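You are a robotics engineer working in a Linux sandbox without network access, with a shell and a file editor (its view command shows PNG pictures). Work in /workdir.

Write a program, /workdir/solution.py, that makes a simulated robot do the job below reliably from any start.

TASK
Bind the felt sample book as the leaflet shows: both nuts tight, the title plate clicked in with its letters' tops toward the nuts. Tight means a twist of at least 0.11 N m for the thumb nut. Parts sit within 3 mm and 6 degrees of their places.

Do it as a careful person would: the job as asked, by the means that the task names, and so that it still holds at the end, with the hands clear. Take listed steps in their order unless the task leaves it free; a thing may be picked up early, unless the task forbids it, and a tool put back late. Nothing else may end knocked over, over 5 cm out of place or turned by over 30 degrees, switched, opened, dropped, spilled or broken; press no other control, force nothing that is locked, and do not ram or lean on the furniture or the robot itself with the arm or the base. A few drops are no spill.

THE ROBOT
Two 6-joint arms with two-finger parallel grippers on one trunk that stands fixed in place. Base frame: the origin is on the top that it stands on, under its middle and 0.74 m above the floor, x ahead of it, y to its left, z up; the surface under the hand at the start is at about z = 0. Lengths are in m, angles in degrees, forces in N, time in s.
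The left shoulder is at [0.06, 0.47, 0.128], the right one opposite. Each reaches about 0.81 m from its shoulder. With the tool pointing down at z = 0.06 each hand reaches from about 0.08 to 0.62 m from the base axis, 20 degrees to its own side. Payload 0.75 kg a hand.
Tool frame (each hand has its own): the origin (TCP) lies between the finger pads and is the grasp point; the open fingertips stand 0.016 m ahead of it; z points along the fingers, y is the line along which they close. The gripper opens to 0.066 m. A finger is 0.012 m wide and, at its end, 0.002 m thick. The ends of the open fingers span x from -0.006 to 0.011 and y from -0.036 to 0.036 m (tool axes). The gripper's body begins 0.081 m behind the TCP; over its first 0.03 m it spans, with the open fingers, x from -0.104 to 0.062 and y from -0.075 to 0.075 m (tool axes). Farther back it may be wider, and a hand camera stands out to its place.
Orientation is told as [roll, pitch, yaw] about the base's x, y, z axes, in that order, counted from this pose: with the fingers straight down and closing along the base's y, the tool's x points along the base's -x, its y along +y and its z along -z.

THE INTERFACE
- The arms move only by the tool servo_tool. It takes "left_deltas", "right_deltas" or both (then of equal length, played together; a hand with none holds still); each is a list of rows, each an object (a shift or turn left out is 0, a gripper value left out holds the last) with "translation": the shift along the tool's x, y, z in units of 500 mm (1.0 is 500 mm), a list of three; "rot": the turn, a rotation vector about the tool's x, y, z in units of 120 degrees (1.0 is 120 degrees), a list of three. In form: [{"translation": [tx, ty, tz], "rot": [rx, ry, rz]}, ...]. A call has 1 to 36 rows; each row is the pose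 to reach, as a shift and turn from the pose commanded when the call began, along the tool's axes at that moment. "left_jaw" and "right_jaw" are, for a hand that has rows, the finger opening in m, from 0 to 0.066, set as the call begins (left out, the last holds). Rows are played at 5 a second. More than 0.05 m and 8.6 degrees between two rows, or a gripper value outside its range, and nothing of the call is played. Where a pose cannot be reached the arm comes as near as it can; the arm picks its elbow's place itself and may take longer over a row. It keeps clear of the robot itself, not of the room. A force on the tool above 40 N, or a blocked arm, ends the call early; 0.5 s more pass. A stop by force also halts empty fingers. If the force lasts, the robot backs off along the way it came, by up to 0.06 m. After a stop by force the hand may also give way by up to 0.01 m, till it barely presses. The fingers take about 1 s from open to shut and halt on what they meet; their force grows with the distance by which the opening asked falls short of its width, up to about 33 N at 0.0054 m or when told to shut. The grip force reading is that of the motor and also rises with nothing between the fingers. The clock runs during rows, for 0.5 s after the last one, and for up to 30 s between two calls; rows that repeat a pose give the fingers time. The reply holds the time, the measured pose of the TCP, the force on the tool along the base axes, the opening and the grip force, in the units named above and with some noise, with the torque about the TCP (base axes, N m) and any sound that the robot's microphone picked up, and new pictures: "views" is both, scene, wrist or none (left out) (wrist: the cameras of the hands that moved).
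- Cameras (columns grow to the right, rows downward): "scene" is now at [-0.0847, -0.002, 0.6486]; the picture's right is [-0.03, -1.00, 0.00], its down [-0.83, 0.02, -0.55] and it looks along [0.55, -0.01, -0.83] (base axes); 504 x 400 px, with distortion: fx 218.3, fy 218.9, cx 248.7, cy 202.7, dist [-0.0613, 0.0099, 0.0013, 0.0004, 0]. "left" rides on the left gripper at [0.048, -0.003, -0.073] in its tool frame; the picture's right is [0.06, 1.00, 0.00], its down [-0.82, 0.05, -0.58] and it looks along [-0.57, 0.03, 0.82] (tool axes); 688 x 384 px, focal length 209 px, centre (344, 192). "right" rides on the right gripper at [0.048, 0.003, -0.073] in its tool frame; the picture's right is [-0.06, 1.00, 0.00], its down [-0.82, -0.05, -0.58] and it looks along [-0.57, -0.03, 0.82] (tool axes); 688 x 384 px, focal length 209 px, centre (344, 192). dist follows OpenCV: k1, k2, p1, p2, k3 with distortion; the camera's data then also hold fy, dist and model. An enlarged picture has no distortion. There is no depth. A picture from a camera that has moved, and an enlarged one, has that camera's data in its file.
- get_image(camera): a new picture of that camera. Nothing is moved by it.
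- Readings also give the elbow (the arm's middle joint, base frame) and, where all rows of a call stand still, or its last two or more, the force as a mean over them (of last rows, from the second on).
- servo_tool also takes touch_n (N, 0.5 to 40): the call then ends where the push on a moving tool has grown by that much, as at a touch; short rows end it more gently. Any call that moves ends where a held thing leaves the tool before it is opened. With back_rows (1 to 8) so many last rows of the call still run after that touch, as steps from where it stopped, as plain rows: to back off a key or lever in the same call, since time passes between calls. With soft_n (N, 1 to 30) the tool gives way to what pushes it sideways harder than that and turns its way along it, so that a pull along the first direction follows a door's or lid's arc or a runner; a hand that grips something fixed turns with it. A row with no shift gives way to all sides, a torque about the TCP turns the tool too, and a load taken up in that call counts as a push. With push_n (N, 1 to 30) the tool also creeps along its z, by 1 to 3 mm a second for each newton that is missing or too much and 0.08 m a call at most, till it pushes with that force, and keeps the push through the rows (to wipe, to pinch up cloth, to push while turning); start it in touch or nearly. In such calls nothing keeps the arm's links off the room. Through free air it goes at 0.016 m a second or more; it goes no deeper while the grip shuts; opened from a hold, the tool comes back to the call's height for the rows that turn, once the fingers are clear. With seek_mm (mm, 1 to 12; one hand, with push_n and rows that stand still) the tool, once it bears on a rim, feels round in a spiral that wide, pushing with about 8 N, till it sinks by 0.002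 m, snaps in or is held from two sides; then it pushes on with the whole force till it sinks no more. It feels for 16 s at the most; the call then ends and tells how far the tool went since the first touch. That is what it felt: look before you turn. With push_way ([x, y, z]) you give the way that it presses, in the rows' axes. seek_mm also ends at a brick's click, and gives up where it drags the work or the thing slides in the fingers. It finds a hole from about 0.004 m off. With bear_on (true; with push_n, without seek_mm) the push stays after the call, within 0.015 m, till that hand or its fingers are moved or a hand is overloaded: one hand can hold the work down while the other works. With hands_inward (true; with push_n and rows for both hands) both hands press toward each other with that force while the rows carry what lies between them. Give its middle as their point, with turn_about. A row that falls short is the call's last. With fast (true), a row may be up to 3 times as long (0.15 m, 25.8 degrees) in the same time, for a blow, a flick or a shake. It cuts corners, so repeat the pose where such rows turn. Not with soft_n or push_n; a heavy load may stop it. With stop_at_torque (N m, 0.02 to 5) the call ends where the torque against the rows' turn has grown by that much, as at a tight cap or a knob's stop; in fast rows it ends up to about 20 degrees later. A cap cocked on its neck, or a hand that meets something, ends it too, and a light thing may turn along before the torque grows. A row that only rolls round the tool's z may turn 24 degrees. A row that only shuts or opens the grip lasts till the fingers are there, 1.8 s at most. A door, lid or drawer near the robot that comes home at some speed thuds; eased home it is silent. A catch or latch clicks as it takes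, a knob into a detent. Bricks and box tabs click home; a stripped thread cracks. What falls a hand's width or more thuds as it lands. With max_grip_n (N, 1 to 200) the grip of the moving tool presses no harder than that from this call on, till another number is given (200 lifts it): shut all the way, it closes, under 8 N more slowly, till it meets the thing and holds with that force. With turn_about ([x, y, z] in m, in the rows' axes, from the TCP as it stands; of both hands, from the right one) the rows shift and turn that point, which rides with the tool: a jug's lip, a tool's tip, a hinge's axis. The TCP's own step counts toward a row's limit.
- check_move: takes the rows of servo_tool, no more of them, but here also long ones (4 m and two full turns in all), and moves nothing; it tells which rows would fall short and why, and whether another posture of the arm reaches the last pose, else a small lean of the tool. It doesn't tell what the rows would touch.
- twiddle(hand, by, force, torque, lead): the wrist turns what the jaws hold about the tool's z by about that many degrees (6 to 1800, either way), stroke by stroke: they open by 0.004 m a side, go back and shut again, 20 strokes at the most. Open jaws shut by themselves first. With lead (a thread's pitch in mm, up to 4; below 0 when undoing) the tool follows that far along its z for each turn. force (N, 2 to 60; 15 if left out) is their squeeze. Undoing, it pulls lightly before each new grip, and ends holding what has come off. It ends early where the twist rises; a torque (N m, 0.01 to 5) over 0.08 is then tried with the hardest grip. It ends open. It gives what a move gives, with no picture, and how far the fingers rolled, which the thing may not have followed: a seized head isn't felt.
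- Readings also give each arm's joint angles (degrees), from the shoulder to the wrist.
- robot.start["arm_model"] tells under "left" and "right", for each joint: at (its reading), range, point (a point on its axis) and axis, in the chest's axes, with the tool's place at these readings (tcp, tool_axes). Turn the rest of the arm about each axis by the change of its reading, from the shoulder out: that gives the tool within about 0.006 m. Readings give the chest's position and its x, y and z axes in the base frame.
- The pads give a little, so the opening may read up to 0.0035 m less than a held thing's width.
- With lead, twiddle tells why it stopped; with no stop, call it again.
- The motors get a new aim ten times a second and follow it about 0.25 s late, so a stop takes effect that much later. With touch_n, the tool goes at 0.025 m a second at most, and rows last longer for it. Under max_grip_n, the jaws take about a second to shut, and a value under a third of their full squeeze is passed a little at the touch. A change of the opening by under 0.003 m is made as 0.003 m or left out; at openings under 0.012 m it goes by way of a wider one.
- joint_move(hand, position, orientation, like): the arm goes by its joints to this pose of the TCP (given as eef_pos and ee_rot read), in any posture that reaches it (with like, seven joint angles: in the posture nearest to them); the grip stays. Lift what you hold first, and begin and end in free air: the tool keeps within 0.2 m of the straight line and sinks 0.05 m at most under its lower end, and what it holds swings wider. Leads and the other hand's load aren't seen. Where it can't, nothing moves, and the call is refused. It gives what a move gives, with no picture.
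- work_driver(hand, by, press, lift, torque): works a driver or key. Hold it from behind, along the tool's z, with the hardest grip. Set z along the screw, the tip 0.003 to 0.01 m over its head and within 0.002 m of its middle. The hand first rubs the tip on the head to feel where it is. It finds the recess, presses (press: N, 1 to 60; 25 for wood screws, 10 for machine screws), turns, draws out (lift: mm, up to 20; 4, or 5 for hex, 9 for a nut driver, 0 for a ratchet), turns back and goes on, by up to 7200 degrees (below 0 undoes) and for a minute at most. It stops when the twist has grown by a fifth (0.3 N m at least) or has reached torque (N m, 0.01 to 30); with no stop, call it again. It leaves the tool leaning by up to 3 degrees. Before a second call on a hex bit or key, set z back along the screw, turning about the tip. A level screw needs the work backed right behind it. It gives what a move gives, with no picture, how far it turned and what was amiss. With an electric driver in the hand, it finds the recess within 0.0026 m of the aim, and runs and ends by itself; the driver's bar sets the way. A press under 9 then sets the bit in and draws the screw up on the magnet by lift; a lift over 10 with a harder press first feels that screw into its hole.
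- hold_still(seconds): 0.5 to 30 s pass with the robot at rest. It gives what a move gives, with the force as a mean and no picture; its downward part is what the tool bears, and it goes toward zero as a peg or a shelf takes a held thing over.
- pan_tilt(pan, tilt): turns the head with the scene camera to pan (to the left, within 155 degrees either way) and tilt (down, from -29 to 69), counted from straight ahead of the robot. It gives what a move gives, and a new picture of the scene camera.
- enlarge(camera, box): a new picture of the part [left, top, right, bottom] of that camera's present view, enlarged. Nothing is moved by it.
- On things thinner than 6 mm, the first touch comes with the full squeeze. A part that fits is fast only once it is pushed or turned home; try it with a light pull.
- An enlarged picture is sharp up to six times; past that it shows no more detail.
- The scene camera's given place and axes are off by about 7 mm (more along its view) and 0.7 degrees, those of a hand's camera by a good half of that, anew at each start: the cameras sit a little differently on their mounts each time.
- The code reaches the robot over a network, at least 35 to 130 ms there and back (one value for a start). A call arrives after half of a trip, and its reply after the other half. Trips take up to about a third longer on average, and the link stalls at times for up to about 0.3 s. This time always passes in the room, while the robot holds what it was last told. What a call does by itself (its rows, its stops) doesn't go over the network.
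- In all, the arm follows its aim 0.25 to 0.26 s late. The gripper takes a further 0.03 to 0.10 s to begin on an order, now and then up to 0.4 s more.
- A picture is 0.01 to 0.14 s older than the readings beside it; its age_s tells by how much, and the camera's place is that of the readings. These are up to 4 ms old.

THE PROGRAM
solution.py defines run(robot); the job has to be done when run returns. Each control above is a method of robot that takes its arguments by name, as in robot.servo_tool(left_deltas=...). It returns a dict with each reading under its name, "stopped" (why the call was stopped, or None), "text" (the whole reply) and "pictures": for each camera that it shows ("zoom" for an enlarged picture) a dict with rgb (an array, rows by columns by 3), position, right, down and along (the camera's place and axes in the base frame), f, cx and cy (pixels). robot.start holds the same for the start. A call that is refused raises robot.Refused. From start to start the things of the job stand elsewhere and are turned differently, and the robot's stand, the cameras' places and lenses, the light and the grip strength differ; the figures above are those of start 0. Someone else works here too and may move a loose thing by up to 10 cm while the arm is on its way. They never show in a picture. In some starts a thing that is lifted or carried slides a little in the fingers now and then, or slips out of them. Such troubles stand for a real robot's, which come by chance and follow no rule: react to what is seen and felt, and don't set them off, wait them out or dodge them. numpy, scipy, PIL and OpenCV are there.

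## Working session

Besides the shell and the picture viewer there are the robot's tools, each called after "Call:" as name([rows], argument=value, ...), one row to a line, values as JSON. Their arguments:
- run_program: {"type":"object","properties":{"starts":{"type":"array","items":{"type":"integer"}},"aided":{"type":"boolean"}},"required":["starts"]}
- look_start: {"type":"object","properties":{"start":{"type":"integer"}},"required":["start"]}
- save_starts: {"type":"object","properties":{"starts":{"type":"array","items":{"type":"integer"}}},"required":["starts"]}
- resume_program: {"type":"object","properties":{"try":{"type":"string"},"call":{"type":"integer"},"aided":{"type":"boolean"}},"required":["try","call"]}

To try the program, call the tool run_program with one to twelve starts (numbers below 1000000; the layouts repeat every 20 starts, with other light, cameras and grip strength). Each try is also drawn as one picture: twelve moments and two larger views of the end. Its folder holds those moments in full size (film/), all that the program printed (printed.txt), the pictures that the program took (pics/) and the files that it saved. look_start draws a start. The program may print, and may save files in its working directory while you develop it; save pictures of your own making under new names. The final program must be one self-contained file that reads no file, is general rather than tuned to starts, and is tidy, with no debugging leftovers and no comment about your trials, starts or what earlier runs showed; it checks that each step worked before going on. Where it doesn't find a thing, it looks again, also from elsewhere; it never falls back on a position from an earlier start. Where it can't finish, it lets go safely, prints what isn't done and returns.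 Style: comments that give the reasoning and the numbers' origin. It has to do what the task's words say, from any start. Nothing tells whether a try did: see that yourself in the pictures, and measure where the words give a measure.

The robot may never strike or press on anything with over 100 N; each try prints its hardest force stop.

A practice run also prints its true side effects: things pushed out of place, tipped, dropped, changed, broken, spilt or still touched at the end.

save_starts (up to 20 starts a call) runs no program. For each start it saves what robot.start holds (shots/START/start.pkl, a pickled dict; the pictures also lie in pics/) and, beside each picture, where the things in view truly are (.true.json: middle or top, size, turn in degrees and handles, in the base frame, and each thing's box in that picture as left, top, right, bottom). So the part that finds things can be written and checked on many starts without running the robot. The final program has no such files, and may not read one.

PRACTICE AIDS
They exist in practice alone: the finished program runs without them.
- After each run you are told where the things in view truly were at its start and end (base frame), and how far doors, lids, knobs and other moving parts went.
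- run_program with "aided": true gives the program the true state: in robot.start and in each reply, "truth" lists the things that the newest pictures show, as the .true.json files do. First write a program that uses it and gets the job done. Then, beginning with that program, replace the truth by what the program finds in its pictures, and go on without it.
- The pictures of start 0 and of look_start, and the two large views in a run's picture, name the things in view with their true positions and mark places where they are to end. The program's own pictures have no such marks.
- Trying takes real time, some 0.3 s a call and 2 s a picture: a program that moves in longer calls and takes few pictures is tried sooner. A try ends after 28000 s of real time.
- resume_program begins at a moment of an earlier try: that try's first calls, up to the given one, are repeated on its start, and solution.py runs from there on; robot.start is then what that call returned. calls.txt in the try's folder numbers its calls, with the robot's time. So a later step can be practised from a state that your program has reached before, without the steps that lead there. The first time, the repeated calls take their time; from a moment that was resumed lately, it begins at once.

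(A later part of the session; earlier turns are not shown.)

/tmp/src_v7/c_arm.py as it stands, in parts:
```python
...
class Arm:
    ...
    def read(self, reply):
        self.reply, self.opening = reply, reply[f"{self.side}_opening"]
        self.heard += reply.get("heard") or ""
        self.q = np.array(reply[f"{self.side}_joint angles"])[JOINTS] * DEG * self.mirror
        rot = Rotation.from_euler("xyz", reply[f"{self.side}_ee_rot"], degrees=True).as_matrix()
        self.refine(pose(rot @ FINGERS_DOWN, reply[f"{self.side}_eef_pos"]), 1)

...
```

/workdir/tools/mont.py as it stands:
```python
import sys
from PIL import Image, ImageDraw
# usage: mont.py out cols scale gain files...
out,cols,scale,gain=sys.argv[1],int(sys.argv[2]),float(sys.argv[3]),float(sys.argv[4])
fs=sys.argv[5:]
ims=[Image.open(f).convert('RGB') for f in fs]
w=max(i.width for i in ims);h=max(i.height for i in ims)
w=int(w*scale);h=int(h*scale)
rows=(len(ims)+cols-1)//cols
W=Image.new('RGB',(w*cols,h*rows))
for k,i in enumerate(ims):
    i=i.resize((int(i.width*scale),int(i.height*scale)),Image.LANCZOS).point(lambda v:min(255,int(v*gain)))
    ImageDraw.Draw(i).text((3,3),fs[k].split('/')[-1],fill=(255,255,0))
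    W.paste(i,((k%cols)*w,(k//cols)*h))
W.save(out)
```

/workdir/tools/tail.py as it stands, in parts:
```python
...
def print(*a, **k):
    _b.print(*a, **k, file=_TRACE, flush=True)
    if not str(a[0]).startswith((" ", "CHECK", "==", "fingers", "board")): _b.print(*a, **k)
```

View /workdir/runs/050_start130/film.png

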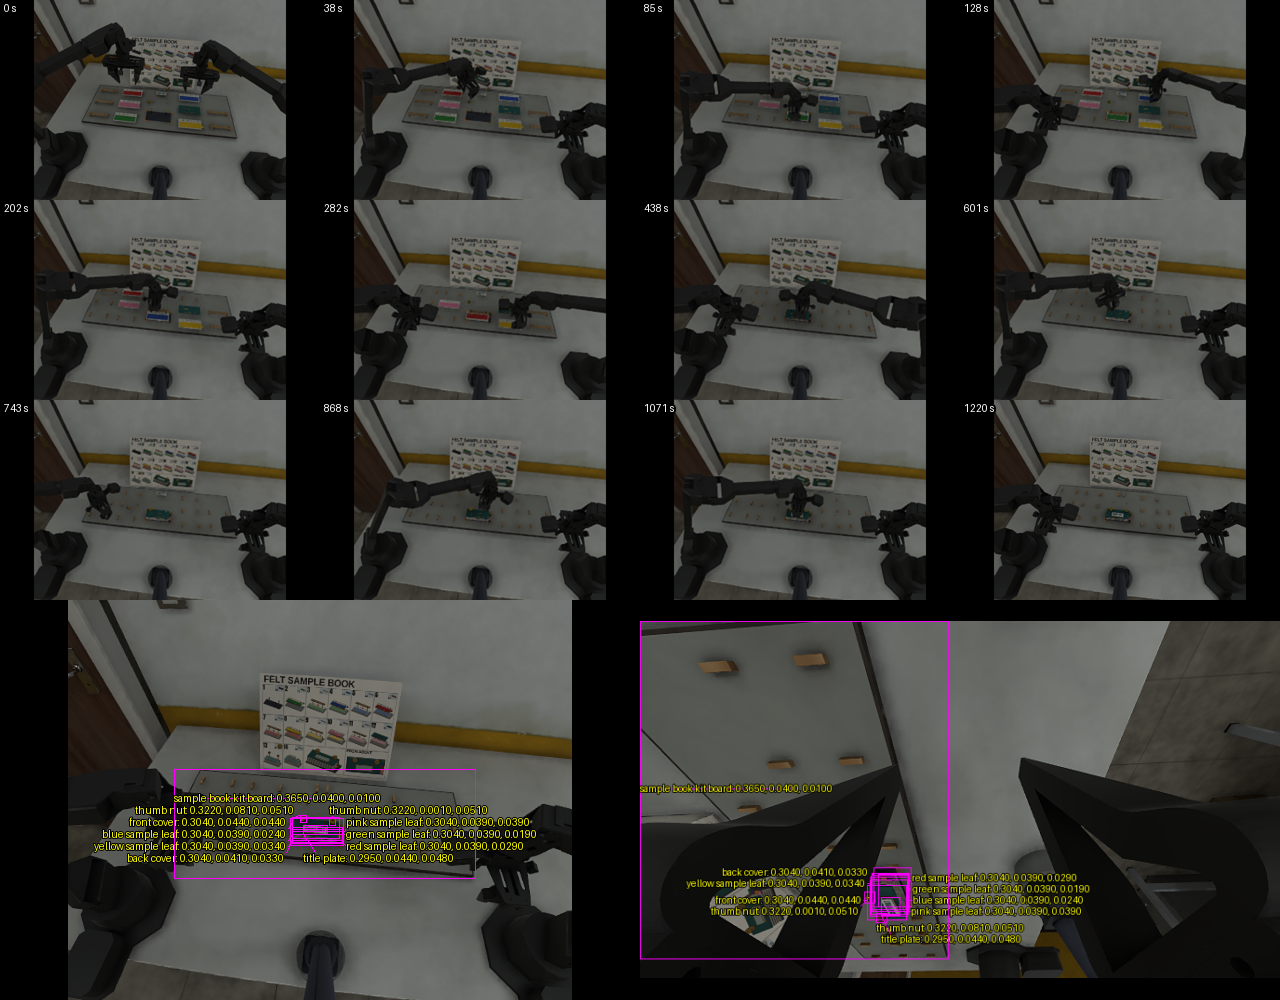

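```bash
cd /workdir; sed -n '/^== title plate/,$p' runs/050_start130/trace.txt | cut -c1-230 | head -120
```

```text
== title plate
  look 121 call 782 left blur 2.4 met 0.89 of 301 back cover:0/0 thumb nut:0/0 thumb nut:0/0
  ink 0.4561344 1.1044087
  look 122 call 784 left blur 0.8 met 0.96 of 229 back cover:0/0 thumb nut:0/0 thumb nut:0/0
  shut 0.0186 [  -0.15   -3.78    6.79 1000.  ]
  look 123 call 790 left blur 1.5 met 0.88 of 483 back cover:0/0 title plate:55/68 thumb nut:78/111 thumb nut:0/0
   back moved [ 0.52  0.55 -0.   -0.02  0.   -0.27] grip [-2.11  0.79 -0.12  0.15  0.04 -0.17]
   beside [ 0.5  -1.68 18.58  0.06  0.42  0.36] [2.1, -4.2, 0.3]
   aligned [ 0.04  0.07  3.38  0.    0.1  -0.1 ] [0.7, 0.2, -0.2]
   engaged [-0.46  0.78  0.36  0.31  0.42  0.05] [0.5, -1.0, -1.3]
  look 124 call 794 left blur 0.8 met 0.76 of 526 back cover:0/2 title plate:43/71 thumb nut:81/124 thumb nut:0/0
   back moved [ 0.15 -0.02  0.01 -0.02 -0.   -0.04] grip [-0.65  0.26 -0.35 -0.23  1.44 -0.02]
   seen [-0.67  1.5   0.56  2.02  0.29  0.1 ] [0.5, -1.0, -1.3]
  look 125 call 797 left blur 0.9 met 0.94 of 563 back cover:0/0 thumb nut:77/108 thumb nut:6/9
  lies True 0.82 [-0.25  0.09 -0.06  0.04 -0.08  0.28]
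  press 6 [ 0.62 -0.7   0.52 -0.88 -0.13  0.13] [-1.0, 0.7, 13.4] None
  press 10 [ 0.59 -0.69  0.32 -0.93 -0.04  0.07] [0.4, 0.2, 19.3] None
  press 14 [ 0.62 -0.73 -0.08 -0.98 -0.08  0.06] [1.8, -3.1, 26.0] None
  press 18 [ 0.5  -0.83 -0.08 -1.02  0.   -0.01] [-0.4, 1.1, 26.4] None
  press 22 [ 0.59 -0.94 -0.18 -1.07 -0.01 -0.  ] [0.6, -1.7, 33.1] None
title plate: it does not click
  look 126 call 815 left blur 0.9 met 0.92 of 473 back cover:26/28 thumb nut:33/33 thumb nut:14/20
  candidate [300.1   44.21  20.  ] 5.946373
  look 127 call 817 left blur 1.4 met 0.82 of 658 back cover:37/46 thumb nut:71/106 thumb nut:47/66
  ways [(69, 1), (69, 1), (68, 4), (67, 4), (63, 4), (58, 8), (56, 12), (56, 14)] [294.03  55.56  52.16]
  look 128 call 819 left blur 2.8 met 0.73 of 493 back cover:3/3 thumb nut:69/87 thumb nut:48/58
  ways [(96, 7), (95, 7), (93, 0), (88, 7), (87, 7), (76, 10), (62, 11)] [292.96  55.6   50.45]
  look 129 call 821 left blur 1.7 met 0.79 of 705 back cover:30/87 thumb nut:62/85 thumb nut:41/58
  look 130 call 823 left blur 1.9 met 0.79 of 721 back cover:17/19 thumb nut:95/139 thumb nut:0/24
title plate: it is not where it was
  look 131 call 828 left blur 0.7 met 0.89 of 454 back cover:13/13 thumb nut:36/37 thumb nut:10/16
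  candidate [300.22  44.1   20.  ] 5.986936
  look 132 call 830 left blur 1.3 met 0.83 of 655 back cover:37/46 thumb nut:73/106 thumb nut:48/67
  ways [(94, 1), (90, 1), (70, 4), (70, 0), (69, 0), (68, 0), (67, 4), (67, 4)] [294.18  55.32  51.73]
  look 133 call 832 left blur 1.0 met 0.85 of 631 back cover:37/87 thumb nut:61/86 thumb nut:46/56
  look 134 call 834 left blur 1.6 met 0.80 of 742 back cover:13/15 thumb nut:97/142 thumb nut:2/28
title plate: it is not where it was
  look 135 call 839 left blur 0.7 met 0.90 of 460 back cover:13/13 thumb nut:36/36 thumb nut:13/20
  candidate [300.   42.9  20. ] 5.9948564
  look 136 call 841 left blur 1.3 met 0.80 of 657 back cover:26/33 thumb nut:72/107 thumb nut:47/67
  ways [(91, 10), (85, 11), (84, 10), (83, 10), (79, 5), (70, 0), (68, 3), (67, 3)] [293.88  55.24  51.77]
  look 137 call 843 left blur 1.1 met 0.83 of 632 back cover:33/87 thumb nut:64/88 thumb nut:37/52
  look 138 call 845 left blur 1.8 met 0.79 of 738 back cover:16/17 thumb nut:92/142 thumb nut:2/26
title plate: it is not where it was
  look 139 call 850 left blur 0.7 met 0.91 of 459 back cover:15/15 thumb nut:37/37 thumb nut:12/18
  candidate [301.48  44.06  20.  ] 6.0915794
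  look 140 call 852 left blur 1.3 met 0.82 of 641 back cover:22/28 thumb nut:76/109 thumb nut:48/67
  ways [(101, 0), (95, 1), (94, 1), (92, 10), (91, 9), (89, 8), (88, 10), (81, 6)] [295.45  55.08  47.08]
  look 141 call 854 left blur 2.8 met 0.72 of 480 back cover:3/3 thumb nut:56/83 thumb nut:54/61
  ways [(130, 0), (127, 8), (126, 8), (121, 7), (121, 7), (117, 8), (113, 10), (111, 3)] [295.72  57.03  46.86]
  look 142 call 856 left blur 1.7 met 0.77 of 709 back cover:18/87 thumb nut:64/88 thumb nut:38/55
  look 143 call 858 left blur 1.9 met 0.80 of 724 back cover:1/16 thumb nut:98/146 thumb nut:0/24
  ink 0.48318526 0.86818117
  look 144 call 860 left blur 0.9 met 0.94 of 475 back cover:0/0 thumb nut:49/70 thumb nut:8/13
  shut 0.0186 [   0.08   -4.51    5.14 1000.  ]
  look 145 call 868 left blur 0.8 met 0.91 of 481 back cover:0/0 title plate:63/67 thumb nut:81/114 thumb nut:0/0
   back moved [-0.15 -0.08  0.01  0.03 -0.   -0.27] grip [-1.3   0.83  1.49 -0.58  1.71 -0.52]
   beside [ 0.5  -0.06 16.97  1.99 -0.23  1.02] [0.7, -0.4, -1.9]
   aligned [-0.39  0.05  3.02  0.15  0.25 -0.15] [1.8, -2.3, 0.0]
   engaged [ 0.04 -0.13 -0.5   0.41  0.39 -0.15] [-2.7, 3.7, -1.5]
  look 146 call 888 left blur 0.9 met 0.89 of 493 back cover:0/0 title plate:49/53 thumb nut:84/128 thumb nut:0/0
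   back moved [-0.03 -0.01  0.01  0.01 -0.01 -0.04] grip [-0.51  0.2   0.46  0.01  0.37 -0.06]
   seen [-0.45  0.56 -1.12  0.96  0.52 -0.05] [-2.7, 3.7, -1.5]
  look 147 call 891 left blur 0.8 met 0.92 of 530 back cover:0/0 thumb nut:74/104 thumb nut:7/10
  lies True 0.83 [-0.17  0.2  -0.14  0.04 -0.03 -0.02]
  press 6 [ 0.65 -1.52  1.27 -0.3   0.02 -0.19] [0.3, -0.4, 12.5] None
  press 10 [ 0.75 -1.51  0.87 -0.29  0.02 -0.19] [-1.0, 0.2, 18.4] None
  press 14 [ 0.75 -1.42  0.67 -0.28  0.01 -0.24] [0.1, 0.3, 20.8] None
  press 18 [ 0.91 -3.51 -0.12 -0.69 -0.2  -0.29] [-1.0, -0.2, 24.2] snap
  look 148 call 902 left blur 1.4 met 0.88 of 681 back cover:1/31 thumb nut:81/108 thumb nut:38/55
  lies True 0.79 [ 0.07 -0.32 -0.19 -0.02  0.04 -0.3 ]
CHECKPOINT 902 title plate
The book is bound.
real 1258 cpu 118
```

```bash
cd /workdir; sed -n '/^== green/,/^== spacer 1/p' runs/050_start133/trace.txt | cut -c1-200 | head -80; echo; sed -n '/^== red/,/^== spacer 3/p' runs/050_start152/trace.txt | cut -c1-200 | head -80
```

```text
== green leaf
  look 10 call 35 left blur 1.7 met 0.95 of 603 back cover:21/23 thumb nut:0/0 thumb nut:6/12
  shut 0.0508 [ -18.33   -4.79   -0.06 1000.  ]
  look 11 call 42 left blur 1.4 met 0.91 of 557 back cover:5/5 green leaf:194/224 thumb nut:0/0 thumb nut:36/41
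   back moved [-0.16 -0.22  0.    0.   -0.    0.12] grip [ 1.04  0.04  0.   -0.37 -0.17  0.  ]
   beside [-12.24  -0.36   7.28   0.04  -0.61  -0.23] [-2.2, 2.2, 0.1]
   aligned [ 0.39  0.42  3.56  0.15  0.06 -0.07] [0.5, -1.1, -0.1]
   engaged [ 1.22 -0.79 -0.42  0.12  0.11  0.03] [-0.4, 1.1, 5.1]
   engaged [ 1.34 -0.95 -0.59  0.16  0.37  0.1 ] [-0.5, 0.9, 6.9]
   engaged [ 1.11 -0.74 -0.72  0.16  0.48  0.17] [-1.1, 2.6, 2.2]
  look 12 call 49 left blur 0.6 met 0.92 of 570 back cover:31/32 green leaf:189/219 thumb nut:0/0 thumb nut:36/41
   back moved [ 0.97 -0.32  0.01 -0.   -0.03  0.57] grip [ 0.17  0.06 -0.26 -0.3  -0.6   0.07]
   beside [-13.59  -2.09   5.23  -0.67  -0.5   -0.3 ] [1.6, -4.8, 0.0]
   aligned [-0.3   0.33  2.93  0.16  0.29 -0.01] [-1.5, 2.9, -0.5]
   engaged [ 0.26 -0.49 -0.14  0.16  0.2  -0.04] [1.3, -2.0, 3.7]
   engaged [ 0.06 -0.62 -0.35  0.15  0.23 -0.14] [-0.8, 2.0, 2.5]
   engaged [ 0.18 -0.54 -0.53  0.14  0.16 -0.23] [-0.3, 2.1, 2.6]
  look 13 call 71 left blur 0.5 met 0.92 of 572 back cover:30/32 green leaf:186/216 thumb nut:0/0 thumb nut:36/42
   back moved [ 0.35 -0.34  0.    0.01 -0.02 -0.19] grip [-0.05  0.    0.03 -0.11  0.02  0.05]
   beside [-11.97  -2.02   5.49  -0.08  -0.33   0.24] [1.8, -3.7, -0.5]
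   aligned [-0.01  0.4   3.25  0.2   0.02 -0.02] [-1.6, 3.4, -1.1]
   engaged [ 0.94 -0.61  0.1   0.06 -0.11  0.04] [-0.8, 2.4, 2.1]
   engaged [ 1.02 -0.61  0.08  0.03 -0.    0.11] [-1.4, 3.3, 3.7]
   engaged [ 1.12 -0.6   0.08  0.02 -0.01  0.11] [-1.0, 3.3, 3.2]
  look 14 call 81 left blur 0.4 met 0.93 of 574 back cover:33/33 green leaf:183/213 thumb nut:0/0 thumb nut:38/41
   back moved [ 0.25 -0.09  0.   -0.   -0.02  0.17] grip [-0.02  0.02 -0.1  -0.02 -0.47  0.01]
   beside [-12.33  -1.92   6.63  -0.61  -0.19  -0.23] [1.9, -3.9, -0.6]
   aligned [0.26 0.4  2.85 0.31 0.15 0.21] [0.2, 1.3, -0.9]
   engaged [ 0.94 -0.39 -0.01  0.24  0.04  0.06] [1.4, 0.5, 3.6]
   engaged [ 1.03 -0.36 -0.1   0.17  0.03  0.17] [2.8, -3.6, 6.7]
   engaged [ 1.   -0.29 -0.13  0.1   0.17  0.21] [0.3, -1.0, 4.8]
  look 15 call 97 left blur 0.4 met 0.93 of 579 back cover:35/35 green leaf:183/212 thumb nut:0/0 thumb nut:40/43
   back moved [ 0.43  0.03  0.   -0.   -0.03  0.35] grip [-0.03  0.02 -0.12 -0.16 -0.84  0.06]
   beside [-13.22  -2.54   7.77  -1.2   -0.49  -0.33] [0.5, -2.0, -0.7]
   aligned [-0.03 -0.43  1.59  0.15  0.07 -0.12] [1.7, -3.4, -1.9]
   engaged [-1.1  -0.1  -0.4   0.42  0.37 -0.2 ] [-0.3, 2.9, 0.0]
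   engaged [-0.68 -0.35 -0.57  0.38  0.26 -0.1 ] [1.2, -0.4, 4.2]
   engaged [-0.67 -0.27 -0.67  0.41  0.25 -0.15] [-2.5, 4.7, 0.6]
  look 16 call 107 left blur 0.5 met 0.93 of 549 back cover:3/3 green leaf:186/215 thumb nut:0/0 thumb nut:31/35
   back moved [ 0.03 -0.17  0.    0.    0.   -0.02] grip [-0.07 -0.01  0.32  0.43 -0.2  -0.04]
   beside [-11.42  -1.58   6.92  -0.38   0.29  -0.08] [-0.6, -0.5, -1.5]
   aligned [-0.04 -0.41  2.91 -0.06  0.18  0.09] [2.5, -4.9, 0.1]
   engaged [-0.2   0.72 -0.87  0.41  0.41  0.18] [-2.8, 4.0, -0.2]
   engaged [ 0.2   0.16 -0.95  0.23  0.39  0.46] [1.6, -1.7, 7.8]
   engaged [ 0.42  0.27 -0.93  0.27  0.31  0.45] [-1.7, 2.7, 1.7]
green leaf: it does not go on
  look 17 call 132 left blur 1.1 met 0.92 of 616 back cover:22/28 thumb nut:8/8 thumb nut:6/8
  candidate [260.37 166.71  20.  ] 4.65624
  look 18 call 134 left blur 0.9 met 0.83 of 524 back cover:31/34 thumb nut:7/8 thumb nut:8/10
  ways [(201, 1), (201, 1), (201, 1), (200, 1), (200, 1), (200, 1), (200, 1), (199, 2)] [277.53 167.23  20.59]
  look 19 call 137 right blur 1.4 met 0.89 of 476 back cover:149/170 thumb nut:0/0 thumb nut:62/62
  look 20 call 140 left blur 1.0 met 0.94 of 614 back cover:24/28 thumb nut:0/0 thumb nut:5/6
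  shut 0.0508 [ -17.54   -4.76    0.99 1000.  ]
  STOPPED 144 servo_tool stopped in row 13 (left hand): the held thing left the tool; the commanded pose is now the measured one
green leaf: stopped in row 13 (left hand): the held thing left the tool; the commanded pose is now the measured one
  look 21 call 150 right blur 0.8 met 0.92 of 546 back cover:44/83 thumb nut:0/0 thumb nut:33/33
  candidate [272.95  -1.31  20.  ] 6.5615454
  look 22 call 152 right blur 0.9 met 0.88 of 500 back cover:69/121 thumb nut:0/0 thumb nut:34/36
  ways [(212, 0), (206, 1), (204, 1), (204, 1), (204, 1), (204, 1), (204, 1), (204, 0)] [291.18  -1.32  17.34]
  look 23 call 154 right blur 0.9 met 0.95 of 669 back cover:96/107 thumb nut:0/0 thumb nut:61/64
  look 24 call 156 right blur 0.9 met 0.95 of 604 back cover:56/72 thumb nut:0/0 thumb nut:80/82
  shut 0.0511 [ -12.39    3.35   -1.23 1000.  ]
  look 25 call 164 right blur 0.5 met 0.95 of 620 back cover:31/31 green leaf:229/248 thumb nut:0/0 thumb nut:54/59
   back moved [-0.28  0.01 -0.    0.    0.01  0.05] grip [ 2.51  0.26  0.19  0.07 -0.06  2.63]
   beside [-13.56  -1.95   5.44   0.03  -0.08  -2.64] [0.7, 1.2, -0.8]
   aligned [ 0.14  0.17  2.73  0.09  0.17 -0.06] [1.9, 2.7, 0.0]
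   engaged [-0.37  0.67 -6.39 -0.32  0.49 -0.25] [2.9, 5.9, 1.9]
  look 26 call 168 right blur 0.5 met 0.95 of 578 back cover:9/9 green leaf:211/227 thumb nut:0/0 thumb nut:61/66
   back moved [ 0.42  0.35  0.   -0.01  0.01  0.23] grip [-0.24 -0.03 -0.04  0.1   1.36 -1.5 ]
   seen [-0.15  0.85 -6.37 -1.67  0.28  1.01] [2.9, 5.9, 1.9]
   centred [-0.72  0.07 -6.27 -1.6   0.31  0.14] [0.5, 1.3, -0.1]
   ledge [ -0.26   0.48 -16.01  -2.16   0.39   0.14] [-2.7, -6.7, -2.4]
  look 27 call 181 right blur 0.5 met 0.96 of 683 back cover:120/125 thumb nut:0/0 thumb nut:75/78
  lies True 0.98 [ 0.21 -0.08  0.48  0.    0.02  0.32]
CHECKPOINT 181 green leaf
== spacer 1

== red leaf
  look 50 call 401 left blur 1.0 met 0.94 of 512 back cover:0/0 thumb nut:2/4 thumb nut:10/13
  shut 0.0511 [ -18.26   -3.32    1.07 1000.  ]
  look 51 call 407 left blur 1.3 met 0.87 of 596 back cover:0/7 red leaf:216/275 thumb nut:6/11 thumb nut:0/0
   back moved [ 0.01 -0.    0.    0.    0.   -0.03] grip [ 1.42 -0.62 -0.6   0.23 -0.01  0.03]
   beside [-13.26   0.37   7.5    0.21   0.29  -0.02] [-0.7, 0.8, -1.5]
   aligned [ 0.25  0.06  1.49  0.2   0.29 -0.04] [2.9, -5.6, 1.3]
   engaged [ 0.72 -0.39  0.09  0.28  0.36  0.01] [0.2, -1.4, 4.4]
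   engaged [ 0.83 -0.61  0.09  0.21  0.34  0.03] [1.0, -2.6, 5.4]
   engaged [ 1.15 -0.96 -0.01  0.05  0.34  0.07] [1.9, -2.3, 7.5]
  look 52 call 418 left blur 0.5 met 0.86 of 584 back cover:0/9 red leaf:207/266 thumb nut:3/8 thumb nut:0/0
   back moved [ 0.    0.02 -0.    0.    0.    0.  ] grip [ 0.11 -0.03 -0.08 -0.04 -0.04  0.  ]
   beside [-12.54  -0.58   4.8    0.18  -0.18   0.1 ] [1.4, -3.5, -1.3]
   aligned [-0.45  0.34  2.63  0.05  0.16 -0.16] [-1.9, 3.7, -1.6]
   engaged [ 0.77 -1.14  0.32  0.1   0.17 -0.15] [-3.9, 7.0, 0.0]
   engaged [ 1.74 -1.89  0.26 -0.04 -0.07  0.02] [-1.3, 3.1, 4.1]
   engaged [ 1.75 -2.14  0.26 -0.11 -0.07 -0.07] [0.7, -2.6, 4.0]
  look 53 call 433 left blur 0.5 met 0.88 of 587 back cover:0/1 red leaf:213/269 thumb nut:6/15 thumb nut:0/0
   back moved [0. 0. 0. 0. 0. 0.] grip [-0.09  0.01 -0.04 -0.13 -0.19  0.01]
   beside [-10.09  -1.33   6.41  -0.17  -0.29   0.3 ] [0.2, 0.4, -1.1]
   aligned [-0.38 -0.22  1.52 -0.13  0.25 -0.  ] [1.7, -5.0, 0.0]
   engaged [ 0.35 -1.02  1.33 -0.09  0.17 -0.02] [-3.0, 7.2, -0.7]
   engaged [ 0.25 -1.28  0.13 -0.03  0.21  0.02] [-2.8, 5.3, 1.1]
   engaged [ 0.44 -1.5   0.12 -0.07  0.25  0.04] [-2.0, 5.8, 4.4]
  look 54 call 451 left blur 0.5 met 0.76 of 621 back cover:1/10 red leaf:178/271 thumb nut:4/10 thumb nut:0/0
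   back moved [ 0.17  0.11 -0.   -0.    0.    0.21] grip [ 0.07 -0.   -0.08 -0.05  0.09  0.01]
   beside [-13.87  -0.7    6.73   0.34  -0.2   -0.16] [-0.5, 1.3, -1.0]
   aligned [ 0.1   0.19  3.67  0.1   0.12 -0.06] [2.4, -4.4, 0.5]
   engaged [ 0.01 -0.04  0.26  0.02  0.2   0.04] [2.5, -5.5, 5.4]
   engaged [ 0.04 -0.15  0.27 -0.06  0.14  0.05] [-0.3, 1.0, 0.7]
   engaged [-0.43  0.67  0.66  0.2   0.25 -0.09] [-2.9, 5.2, -1.1]
  look 55 call 472 left blur 0.5 met 0.87 of 580 back cover:0/1 red leaf:202/263 thumb nut:6/14 thumb nut:0/0
   back moved [0. 0. 0. 0. 0. 0.] grip [-0.07  0.    0.08  0.09  0.08 -0.02]
   beside [-11.17  -1.04   8.02   0.1    0.    -0.07] [1.9, -4.2, -0.8]
   aligned [-0.33 -0.01  2.31 -0.1  -0.04  0.02] [-1.0, 1.7, -2.4]
   engaged [ 0.5  -1.36  1.02 -0.09 -0.15  0.1 ] [-3.5, 6.1, 0.0]
   engaged [ 0.48 -1.75  0.01 -0.06 -0.07  0.14] [-0.8, 2.2, 3.5]
   engaged [-0.02 -0.89  0.28  0.2   0.15  0.11] [1.0, -2.3, 0.7]
  look 56 call 482 left blur 0.5 met 0.87 of 596 back cover:0/6 red leaf:209/269 thumb nut:3/11 thumb nut:0/0
   back moved [0. 0. 0. 0. 0. 0.] grip [ 0.04 -0.01 -0.09 -0.08 -0.11  0.01]
   beside [-12.48   0.54   7.23  -0.04  -0.13  -0.02] [-0.9, 0.5, -2.2]
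   aligned [-0.03  0.35  3.63 -0.11  0.07  0.03] [-0.9, 1.7, -1.8]
   engaged [0.46 0.52 0.53 0.16 0.08 0.07] [-1.0, 2.2, 0.8]
   engaged [ 1.12 -1.38  0.15 -0.   -0.05  0.15] [0.1, 1.4, 1.1]
   engaged [ 0.71 -0.67  0.11  0.12  0.22  0.17] [-2.2, 3.7, 2.3]
red leaf: it does not go on
  look 57 call 495 left blur 1.1 met 0.68 of 425 back cover:33/51 thumb nut:0/0 thumb nut:19/19
  candidate [460.03 162.08  20.  ] 4.557264
  look 58 call 497 left blur 0.9 met 0.74 of 447 back cover:29/52 thumb nut:0/0 thumb nut:0/0
  ways [(154, 0), (147, 0), (147, 0), (146, 0), (145, 0), (145, 0), (144, 0), (144, 0)] [478.24 162.94  20.  ]
  look 59 call 500 right blur 0.8 met 0.84 of 741 back cover:40/107 thumb nut:38/47 thumb nut:3/8
  look 60 call 503 left blur 0.9 met 0.94 of 514 back cover:0/0 thumb nut:2/4 thumb nut:11/14
  shut 0.0511 [ -18.78   -3.54    0.26 1000.  ]
  look 61 call 510 left blur 1.2 met 0.88 of 617 back cover:12/12 red leaf:199/260 thumb nut:0/1 thumb nut:0/0
   back moved [ 0.28 -0.05  0.01 -0.    0.01 -0.06] grip [ 0.34 -0.63 -0.4  -0.09 -0.17 -0.05]
   beside [-14.87  -0.34   7.18  -0.1   -0.09   0.31] [0.9, -1.3, -0.9]
   aligned [ 0.45 -0.13  3.    0.07 -0.03  0.18] [1.9, -4.9, 0.1]
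   engaged [-0.97  1.44 -3.43  0.76  0.27 -0.31] [-1.3, 2.3, -1.3]
  look 62 call 516 left blur 0.7 met 0.95 of 549 back cover:8/8 red leaf:244/260 thumb nut:0/0 thumb nut:0/0
   back moved [ 0.15 -0.1   0.   -0.    0.    0.03] grip [-0.11 -0.03  0.1   0.08 -0.06 -0.  ]
   seen [-0.21  0.09 -3.58  0.73  0.31 -0.33] [-1.3, 2.3, -1.3]
   centred [-0.21  0.09 -3.58  0.73  0.31 -0.33] [-1.3, 2.3, -1.3]
   ledge [ -1.08   2.11 -18.02   1.76   0.89  -0.13] [-2.8, 4.3, -1.8]
  look 63 call 521 left blur 0.7 met 0.97 of 652 back cover:64/65 thumb nut:11/19 thumb nut:10/13
  lies True 0.98 [ 0.52 -0.13  0.54  0.03 -0.16  0.04]
CHECKPOINT 521 red leaf
== spacer 3
```

```bash
cd /workdir; cd runs/050_start152; python ../../tools/mont.py /tmp/m.png 2 0.75 1 look049.jpg look052.jpg look059.jpg look061.jpg; sed -n '/^== spacer 2/,/^== red/p' trace.txt | cut -c1-170 | tail -60
```

```text
   back moved [-0.42 -0.04  0.02 -0.01  0.01 -0.39] grip [ 0.72 -0.54 -3.85 -0.75  6.75 -0.19]
spacer 2: it catches on the posts
  look 38 call 287 left blur 1.5 met 0.92 of 422 back cover:18/25 thumb nut:0/0 thumb nut:0/0
  candidate [371.1  325.55  20.  ] 3.093124
  look 39 call 289 left blur 1.8 met 0.71 of 150 back cover:0/0 thumb nut:0/0 thumb nut:0/0
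  ways [(140, 0), (136, 0), (129, 1), (128, 1), (128, 2), (128, 1), (127, 1), (127, 2)] [370.08 325.83  20.06]
  look 40 call 292 right blur 1.8 met 0.86 of 592 back cover:73/107 thumb nut:42/53 thumb nut:7/11
  look 41 call 295 left blur 1.0 met 0.91 of 535 back cover:5/5 thumb nut:1/1 thumb nut:4/7
  shut 0.0148 [   0.37   -3.13    0.84 1000.  ]
  look 42 call 304 left blur 1.7 met 0.95 of 585 back cover:103/111 spacer 2:140/157 thumb nut:0/0 thumb nut:0/0
   back moved [ 0.61 -0.44  0.13  0.04 -0.01 -0.09] grip [ 1.13 -0.5  -0.67  0.45 -0.    0.05]
   beside [-15.09  -0.23   4.81   0.13   0.53  -0.02] [0.4, -2.9, -1.6]
   aligned [-0.11  0.42  3.41  0.03 -0.03 -0.2 ] [-0.7, 2.2, -0.8]
   engaged [ 0.41 -0.09 -0.59  0.12 -0.01 -0.18] [-3.4, 5.7, -1.4]
   engaged [ 0.03  0.72 -1.15  0.28  0.2  -0.13] [-3.0, 4.2, -1.2]
   engaged [ 0.37 -0.39 -0.47  0.13  0.1  -0.23] [-3.0, 6.7, -2.0]
  look 43 call 320 left blur 0.8 met 0.96 of 595 back cover:102/106 spacer 2:141/158 thumb nut:0/0 thumb nut:0/0
   back moved [ 0.4  -0.42  0.08  0.04 -0.01  0.02] grip [-0.01  0.02 -0.07 -0.19 -0.04  0.14]
   beside [-13.33  -1.74   5.41   0.01  -0.3   -0.05] [0.4, -0.7, -2.4]
   aligned [ 0.4   0.43  3.22  0.17 -0.05 -0.08] [1.2, -2.7, 0.1]
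   engaged [ 0.69 -0.46 -0.4   0.    0.35 -0.12] [-3.4, 5.1, 0.2]
   engaged [ 0.68 -0.4  -0.8   0.25  0.34 -0.22] [2.0, -4.1, 6.6]
   engaged [ 0.64 -0.23 -1.23  0.13  0.22 -0.1 ] [1.5, -2.5, 8.8]
  look 44 call 328 left blur 0.6 met 0.95 of 600 back cover:100/108 spacer 2:139/160 thumb nut:0/0 thumb nut:0/0
   back moved [ 0.18 -0.14  0.07  0.    0.   -0.06] grip [-0.01  0.01 -0.03  0.05 -0.28  0.08]
   beside [-13.85  -1.17   5.75  -0.13  -0.07  -0.08] [1.0, -2.2, -0.7]
   aligned [-0.09 -0.28  2.09  0.04  0.39 -0.01] [1.4, 0.0, -0.3]
   engaged [-0.16  0.48 -2.18  0.46  0.57 -0.02] [1.6, -2.8, 2.7]
   engaged [-0.24  0.63 -2.49  0.24  0.53 -0.01] [-3.1, 6.2, -0.5]
   engaged [ 0.61 -0.47 -0.21  0.13  0.41 -0.07] [-4.3, 6.4, -1.4]
  look 45 call 343 left blur 0.6 met 0.96 of 601 back cover:100/108 spacer 2:146/160 thumb nut:0/0 thumb nut:0/0
   back moved [ 0.03  0.09  0.03 -0.01 -0.01  0.13] grip [-0.01 -0.02  0.01 -0.09 -0.42  0.11]
   beside [-12.44  -1.9    5.14  -0.4   -0.27  -0.14] [0.9, -1.2, -1.0]
   aligned [ 0.29 -0.08  1.54 -0.1   0.3  -0.11] [0.8, 0.7, -2.3]
   engaged [ 0.3   0.58 -0.09  0.06  0.21 -0.17] [-1.6, 1.9, -1.0]
   engaged [ 1.33 -1.26  0.82 -0.16  0.16 -0.2 ] [-0.2, 1.1, 0.6]
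   engaged [ 0.67 -0.86  0.05 -0.03  0.38 -0.07] [-0.6, 0.9, 2.2]
  look 46 call 369 left blur 0.7 met 0.97 of 599 back cover:99/107 spacer 2:149/159 thumb nut:0/0 thumb nut:0/0
   back moved [ 0.05  0.26  0.04  0.01 -0.01  0.02] grip [ 0.    0.02 -0.09 -0.06 -0.1  -0.03]
   beside [-12.44  -0.32   5.15   0.49   0.01   0.19] [-2.5, 3.3, -2.4]
   aligned [-0.4   0.02  2.62 -0.26  0.22  0.08] [-1.0, 3.0, -0.3]
   engaged [ 0.76 -0.56 -0.11 -0.1   0.05  0.07] [-1.3, 2.3, -0.2]
   engaged [ 1.08 -0.74 -0.28  0.06  0.25  0.11] [-2.0, 4.1, 2.1]
   engaged [ 1.23 -0.7  -0.5   0.11  0.1  -0.05] [-1.9, 5.0, 4.5]
  look 47 call 380 left blur 0.6 met 0.95 of 607 back cover:102/111 spacer 2:146/162 thumb nut:0/0 thumb nut:0/0
   back moved [ 0.06 -0.17  0.06 -0.   -0.01 -0.07] grip [-0.   -0.01 -0.01 -0.06 -0.14  0.08]
   beside [-13.54  -1.94   5.84  -0.1   -0.25  -0.14] [2.1, -4.3, -0.4]
   aligned [0.33 0.31 3.64 0.13 0.08 0.05] [1.9, -2.5, 0.8]
   engaged [ 0.42 -0.1  -1.45  0.18  0.17  0.1 ] [-0.1, -0.8, 2.2]
   engaged [-0.16  0.41 -2.21  0.34  0.38  0.09] [0.1, 0.8, -0.4]
   engaged [-0.5   1.04 -2.19  0.52  0.48  0.06] [-1.5, 3.0, -0.6]
  look 48 call 390 left blur 0.8 met 0.97 of 503 back cover:6/8 spacer 2:136/147 thumb nut:0/0 thumb nut:0/0
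   back moved [-0.11  0.28  0.    0.01 -0.03  0.04] grip [-0.03  0.03  0.04  0.02 -0.31  0.02]
   seen [ 0.36 -0.59 -2.19  0.26  0.52 -0.01] [-1.5, 3.0, -0.6]
   centred [-0.13  0.47 -6.64  0.6   0.64 -0.14] [0.9, -2.5, 1.7]
   ledge [ -0.88   0.65 -17.74   1.27   1.14  -0.15] [0.6, -2.5, 0.1]
  look 49 call 399 left blur 0.6 met 0.41 of 652 back cover:0/124 thumb nut:0/0 thumb nut:0/0
  lies False 0.82 [-0.   -0.1   0.02 -0.    0.02 -0.01]
CHECKPOINT 399 spacer 2
== red leaf
```

View /tmp/m.png

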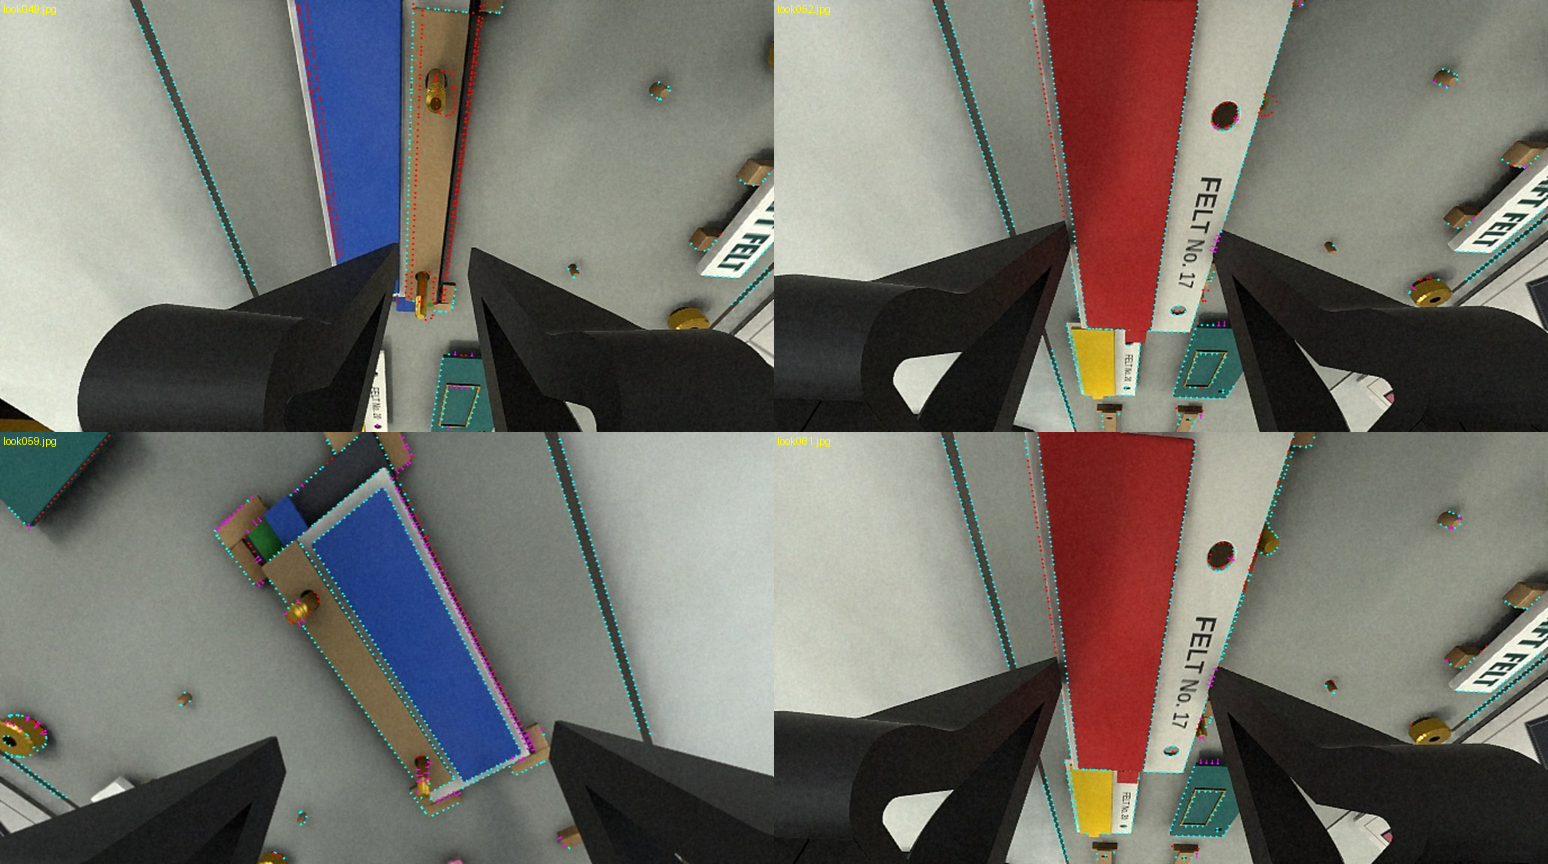

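```bash
cd /workdir; cat > tools/eng.py <<'EOF'
import re,glob,sys,numpy as np
np.set_printoptions(suppress=True,precision=2,linewidth=200)
rows=[];lies=[]
for pat in sys.argv[1:]:
  for d in sorted(glob.glob(f'/workdir/runs/{pat}*')):
    try:t=open(d+'/trace.txt').read()
    except: t=open(d+'/printed.txt').read()
    for part in t.split('\n== ')[1:]:
        name=part.split('\n')[0]; side=None; cur=None; k=0
        for l in part.split('\n'):
            m=re.match(r'  look \d+ call \d+ (\w+)',l)
            if m: side=m.group(1)
            v=lambda:[float(x) for x in re.findall(r'\[(.*?)\]',l)[0].split()]
            if l.startswith('   aligned'): cur=dict(run=d[-12:],name=name,side=side,al=v(),en=[],k=k); k+=1; rows.append(cur)
            if l.startswith('   engaged'): cur['en'].append(v())
            if l.startswith('  lies'): lies.append((d[-12:],name,l[:20]))
print([l for l in lies if 'False' in l[2]],len(lies))
for kind in('leaf','spacer','cover','nut'):
  for side in('left','right'):
    R=[r for r in rows if kind in r['name'] and r['side']==side and r['en']]
    if not R: continue
    ok=np.array([r['en'][-1][2]<-2 for r in R]); ok1=np.array([r['en'][0][2]<-2 for r in R]); al=np.array([r['al'] for r in R]); first=np.array([r['k']==0 for r in R])
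    print(kind,side,len(R),'ok',ok.mean().round(2),'first nudge',ok1.mean().round(2),'first attempt',ok[first].mean().round(2), 'mean ok',al[ok].mean(0),'bad',al[~ok].mean(0) if (~ok).any() else '')
    print('     landing when ok', np.mean([r['en'][0] for r in R if r['en'][0][2]<-2],0), np.std([r['en'][0] for r in R if r['en'][0][2]<-2],0))
EOF
python tools/eng.py 049 050
```

```text
[('049_start104', 'spacer 1', '  lies False 1.00 [-'), ('049_start104', 'spacer 2', '  lies False 0.83 [-'), ('049_start108', 'spacer 4', '  lies False 0.99 [ '), ('049_start108', 'title plate', '  lies False 0.80 [ '), ('049_start108', 'title plate', '  lies False 0.77 [ '), ('049_start109', 'title plate', '  lies False 0.84 [-'), ('049_start110', 'spacer 1', '  lies False 1.00 [-'), ('049_start110', 'spacer 4', '  lies False 0.99 [-'), ('049_start119', 'spacer 3', '  lies False 0.97 [-'), ('050_start121', 'spacer 4', '  lies False 0.99 [-'), ('050_start133', 'title plate', '  lies False 0.80 [0'), ('050_start136', 'spacer 3', '  lies False 0.99 [ '), ('050_start146', 'spacer 1', '  lies False 0.92 [-'), ('050_start152', 'spacer 2', '  lies False 0.82 [-'), ('050_start152', 'title plate', '  lies False 0.83 [ ')] 266
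leaf left 78 ok 0.72 first nudge 0.54 first attempt 0.8 mean ok [ 0.1   0.01  2.49  0.16  0.1  -0.01] bad [-0.07  0.14  2.66  0.11  0.13 -0.02]
     landing when ok [-0.13  0.28 -4.36  0.67  0.37 -0.04] [0.81 0.62 1.41 0.24 0.24 0.16]
leaf right 37 ok 1.0 first nudge 0.86 first attempt 1.0 mean ok [-0.   -0.05  2.62 -0.14  0.1  -0.03] bad 
     landing when ok [-0.15 -0.02 -4.75 -0.61  0.39  0.02] [0.46 0.6  1.46 0.24 0.25 0.15]
spacer left 73 ok 0.89 first nudge 0.77 first attempt 0.94 mean ok [ 0.09  0.02  2.61  0.11  0.07 -0.01] bad [ 0.05  0.12  2.64  0.02  0.13 -0.02]
     landing when ok [ 0.07  0.3  -3.85  0.56  0.35  0.02] [0.73 0.72 1.58 0.26 0.24 0.14]
spacer right 38 ok 1.0 first nudge 0.97 first attempt 1.0 mean ok [-0.03 -0.05  2.66 -0.11  0.14 -0.03] bad 
     landing when ok [-0.19 -0.17 -4.94 -0.6   0.43  0.03] [0.63 0.49 1.59 0.23 0.3  0.12]
cover right 18 ok 1.0 first nudge 0.89 first attempt 1.0 mean ok [ 0.13  0.05  2.73 -0.2   0.02 -0.  ] bad 
     landing when ok [-0.26 -0.15 -4.78 -0.71  0.35  0.02] [0.37 0.43 1.64 0.19 0.28 0.13]
nut left 22 ok 0.77 first nudge 0.55 first attempt 0.94 mean ok [-0.02 -0.05  2.23  0.16 -0.08 -0.16] bad [ 0.03 -0.18  2.33  0.35 -0.71  4.79]
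     landing when ok [-0.04  0.37 -3.45  0.7   0.16 -0.48] [0.66 0.83 0.61 0.29 0.26 3.53]
nut right 19 ok 1.0 first nudge 1.0 first attempt 1.0 mean ok [-0.12  0.03  2.61 -0.15  0.14  1.2 ] bad 
     landing when ok [-0.05 -0.07 -3.36 -0.61  0.36  1.73] [0.52 0.66 0.54 0.32 0.3  2.91]
```

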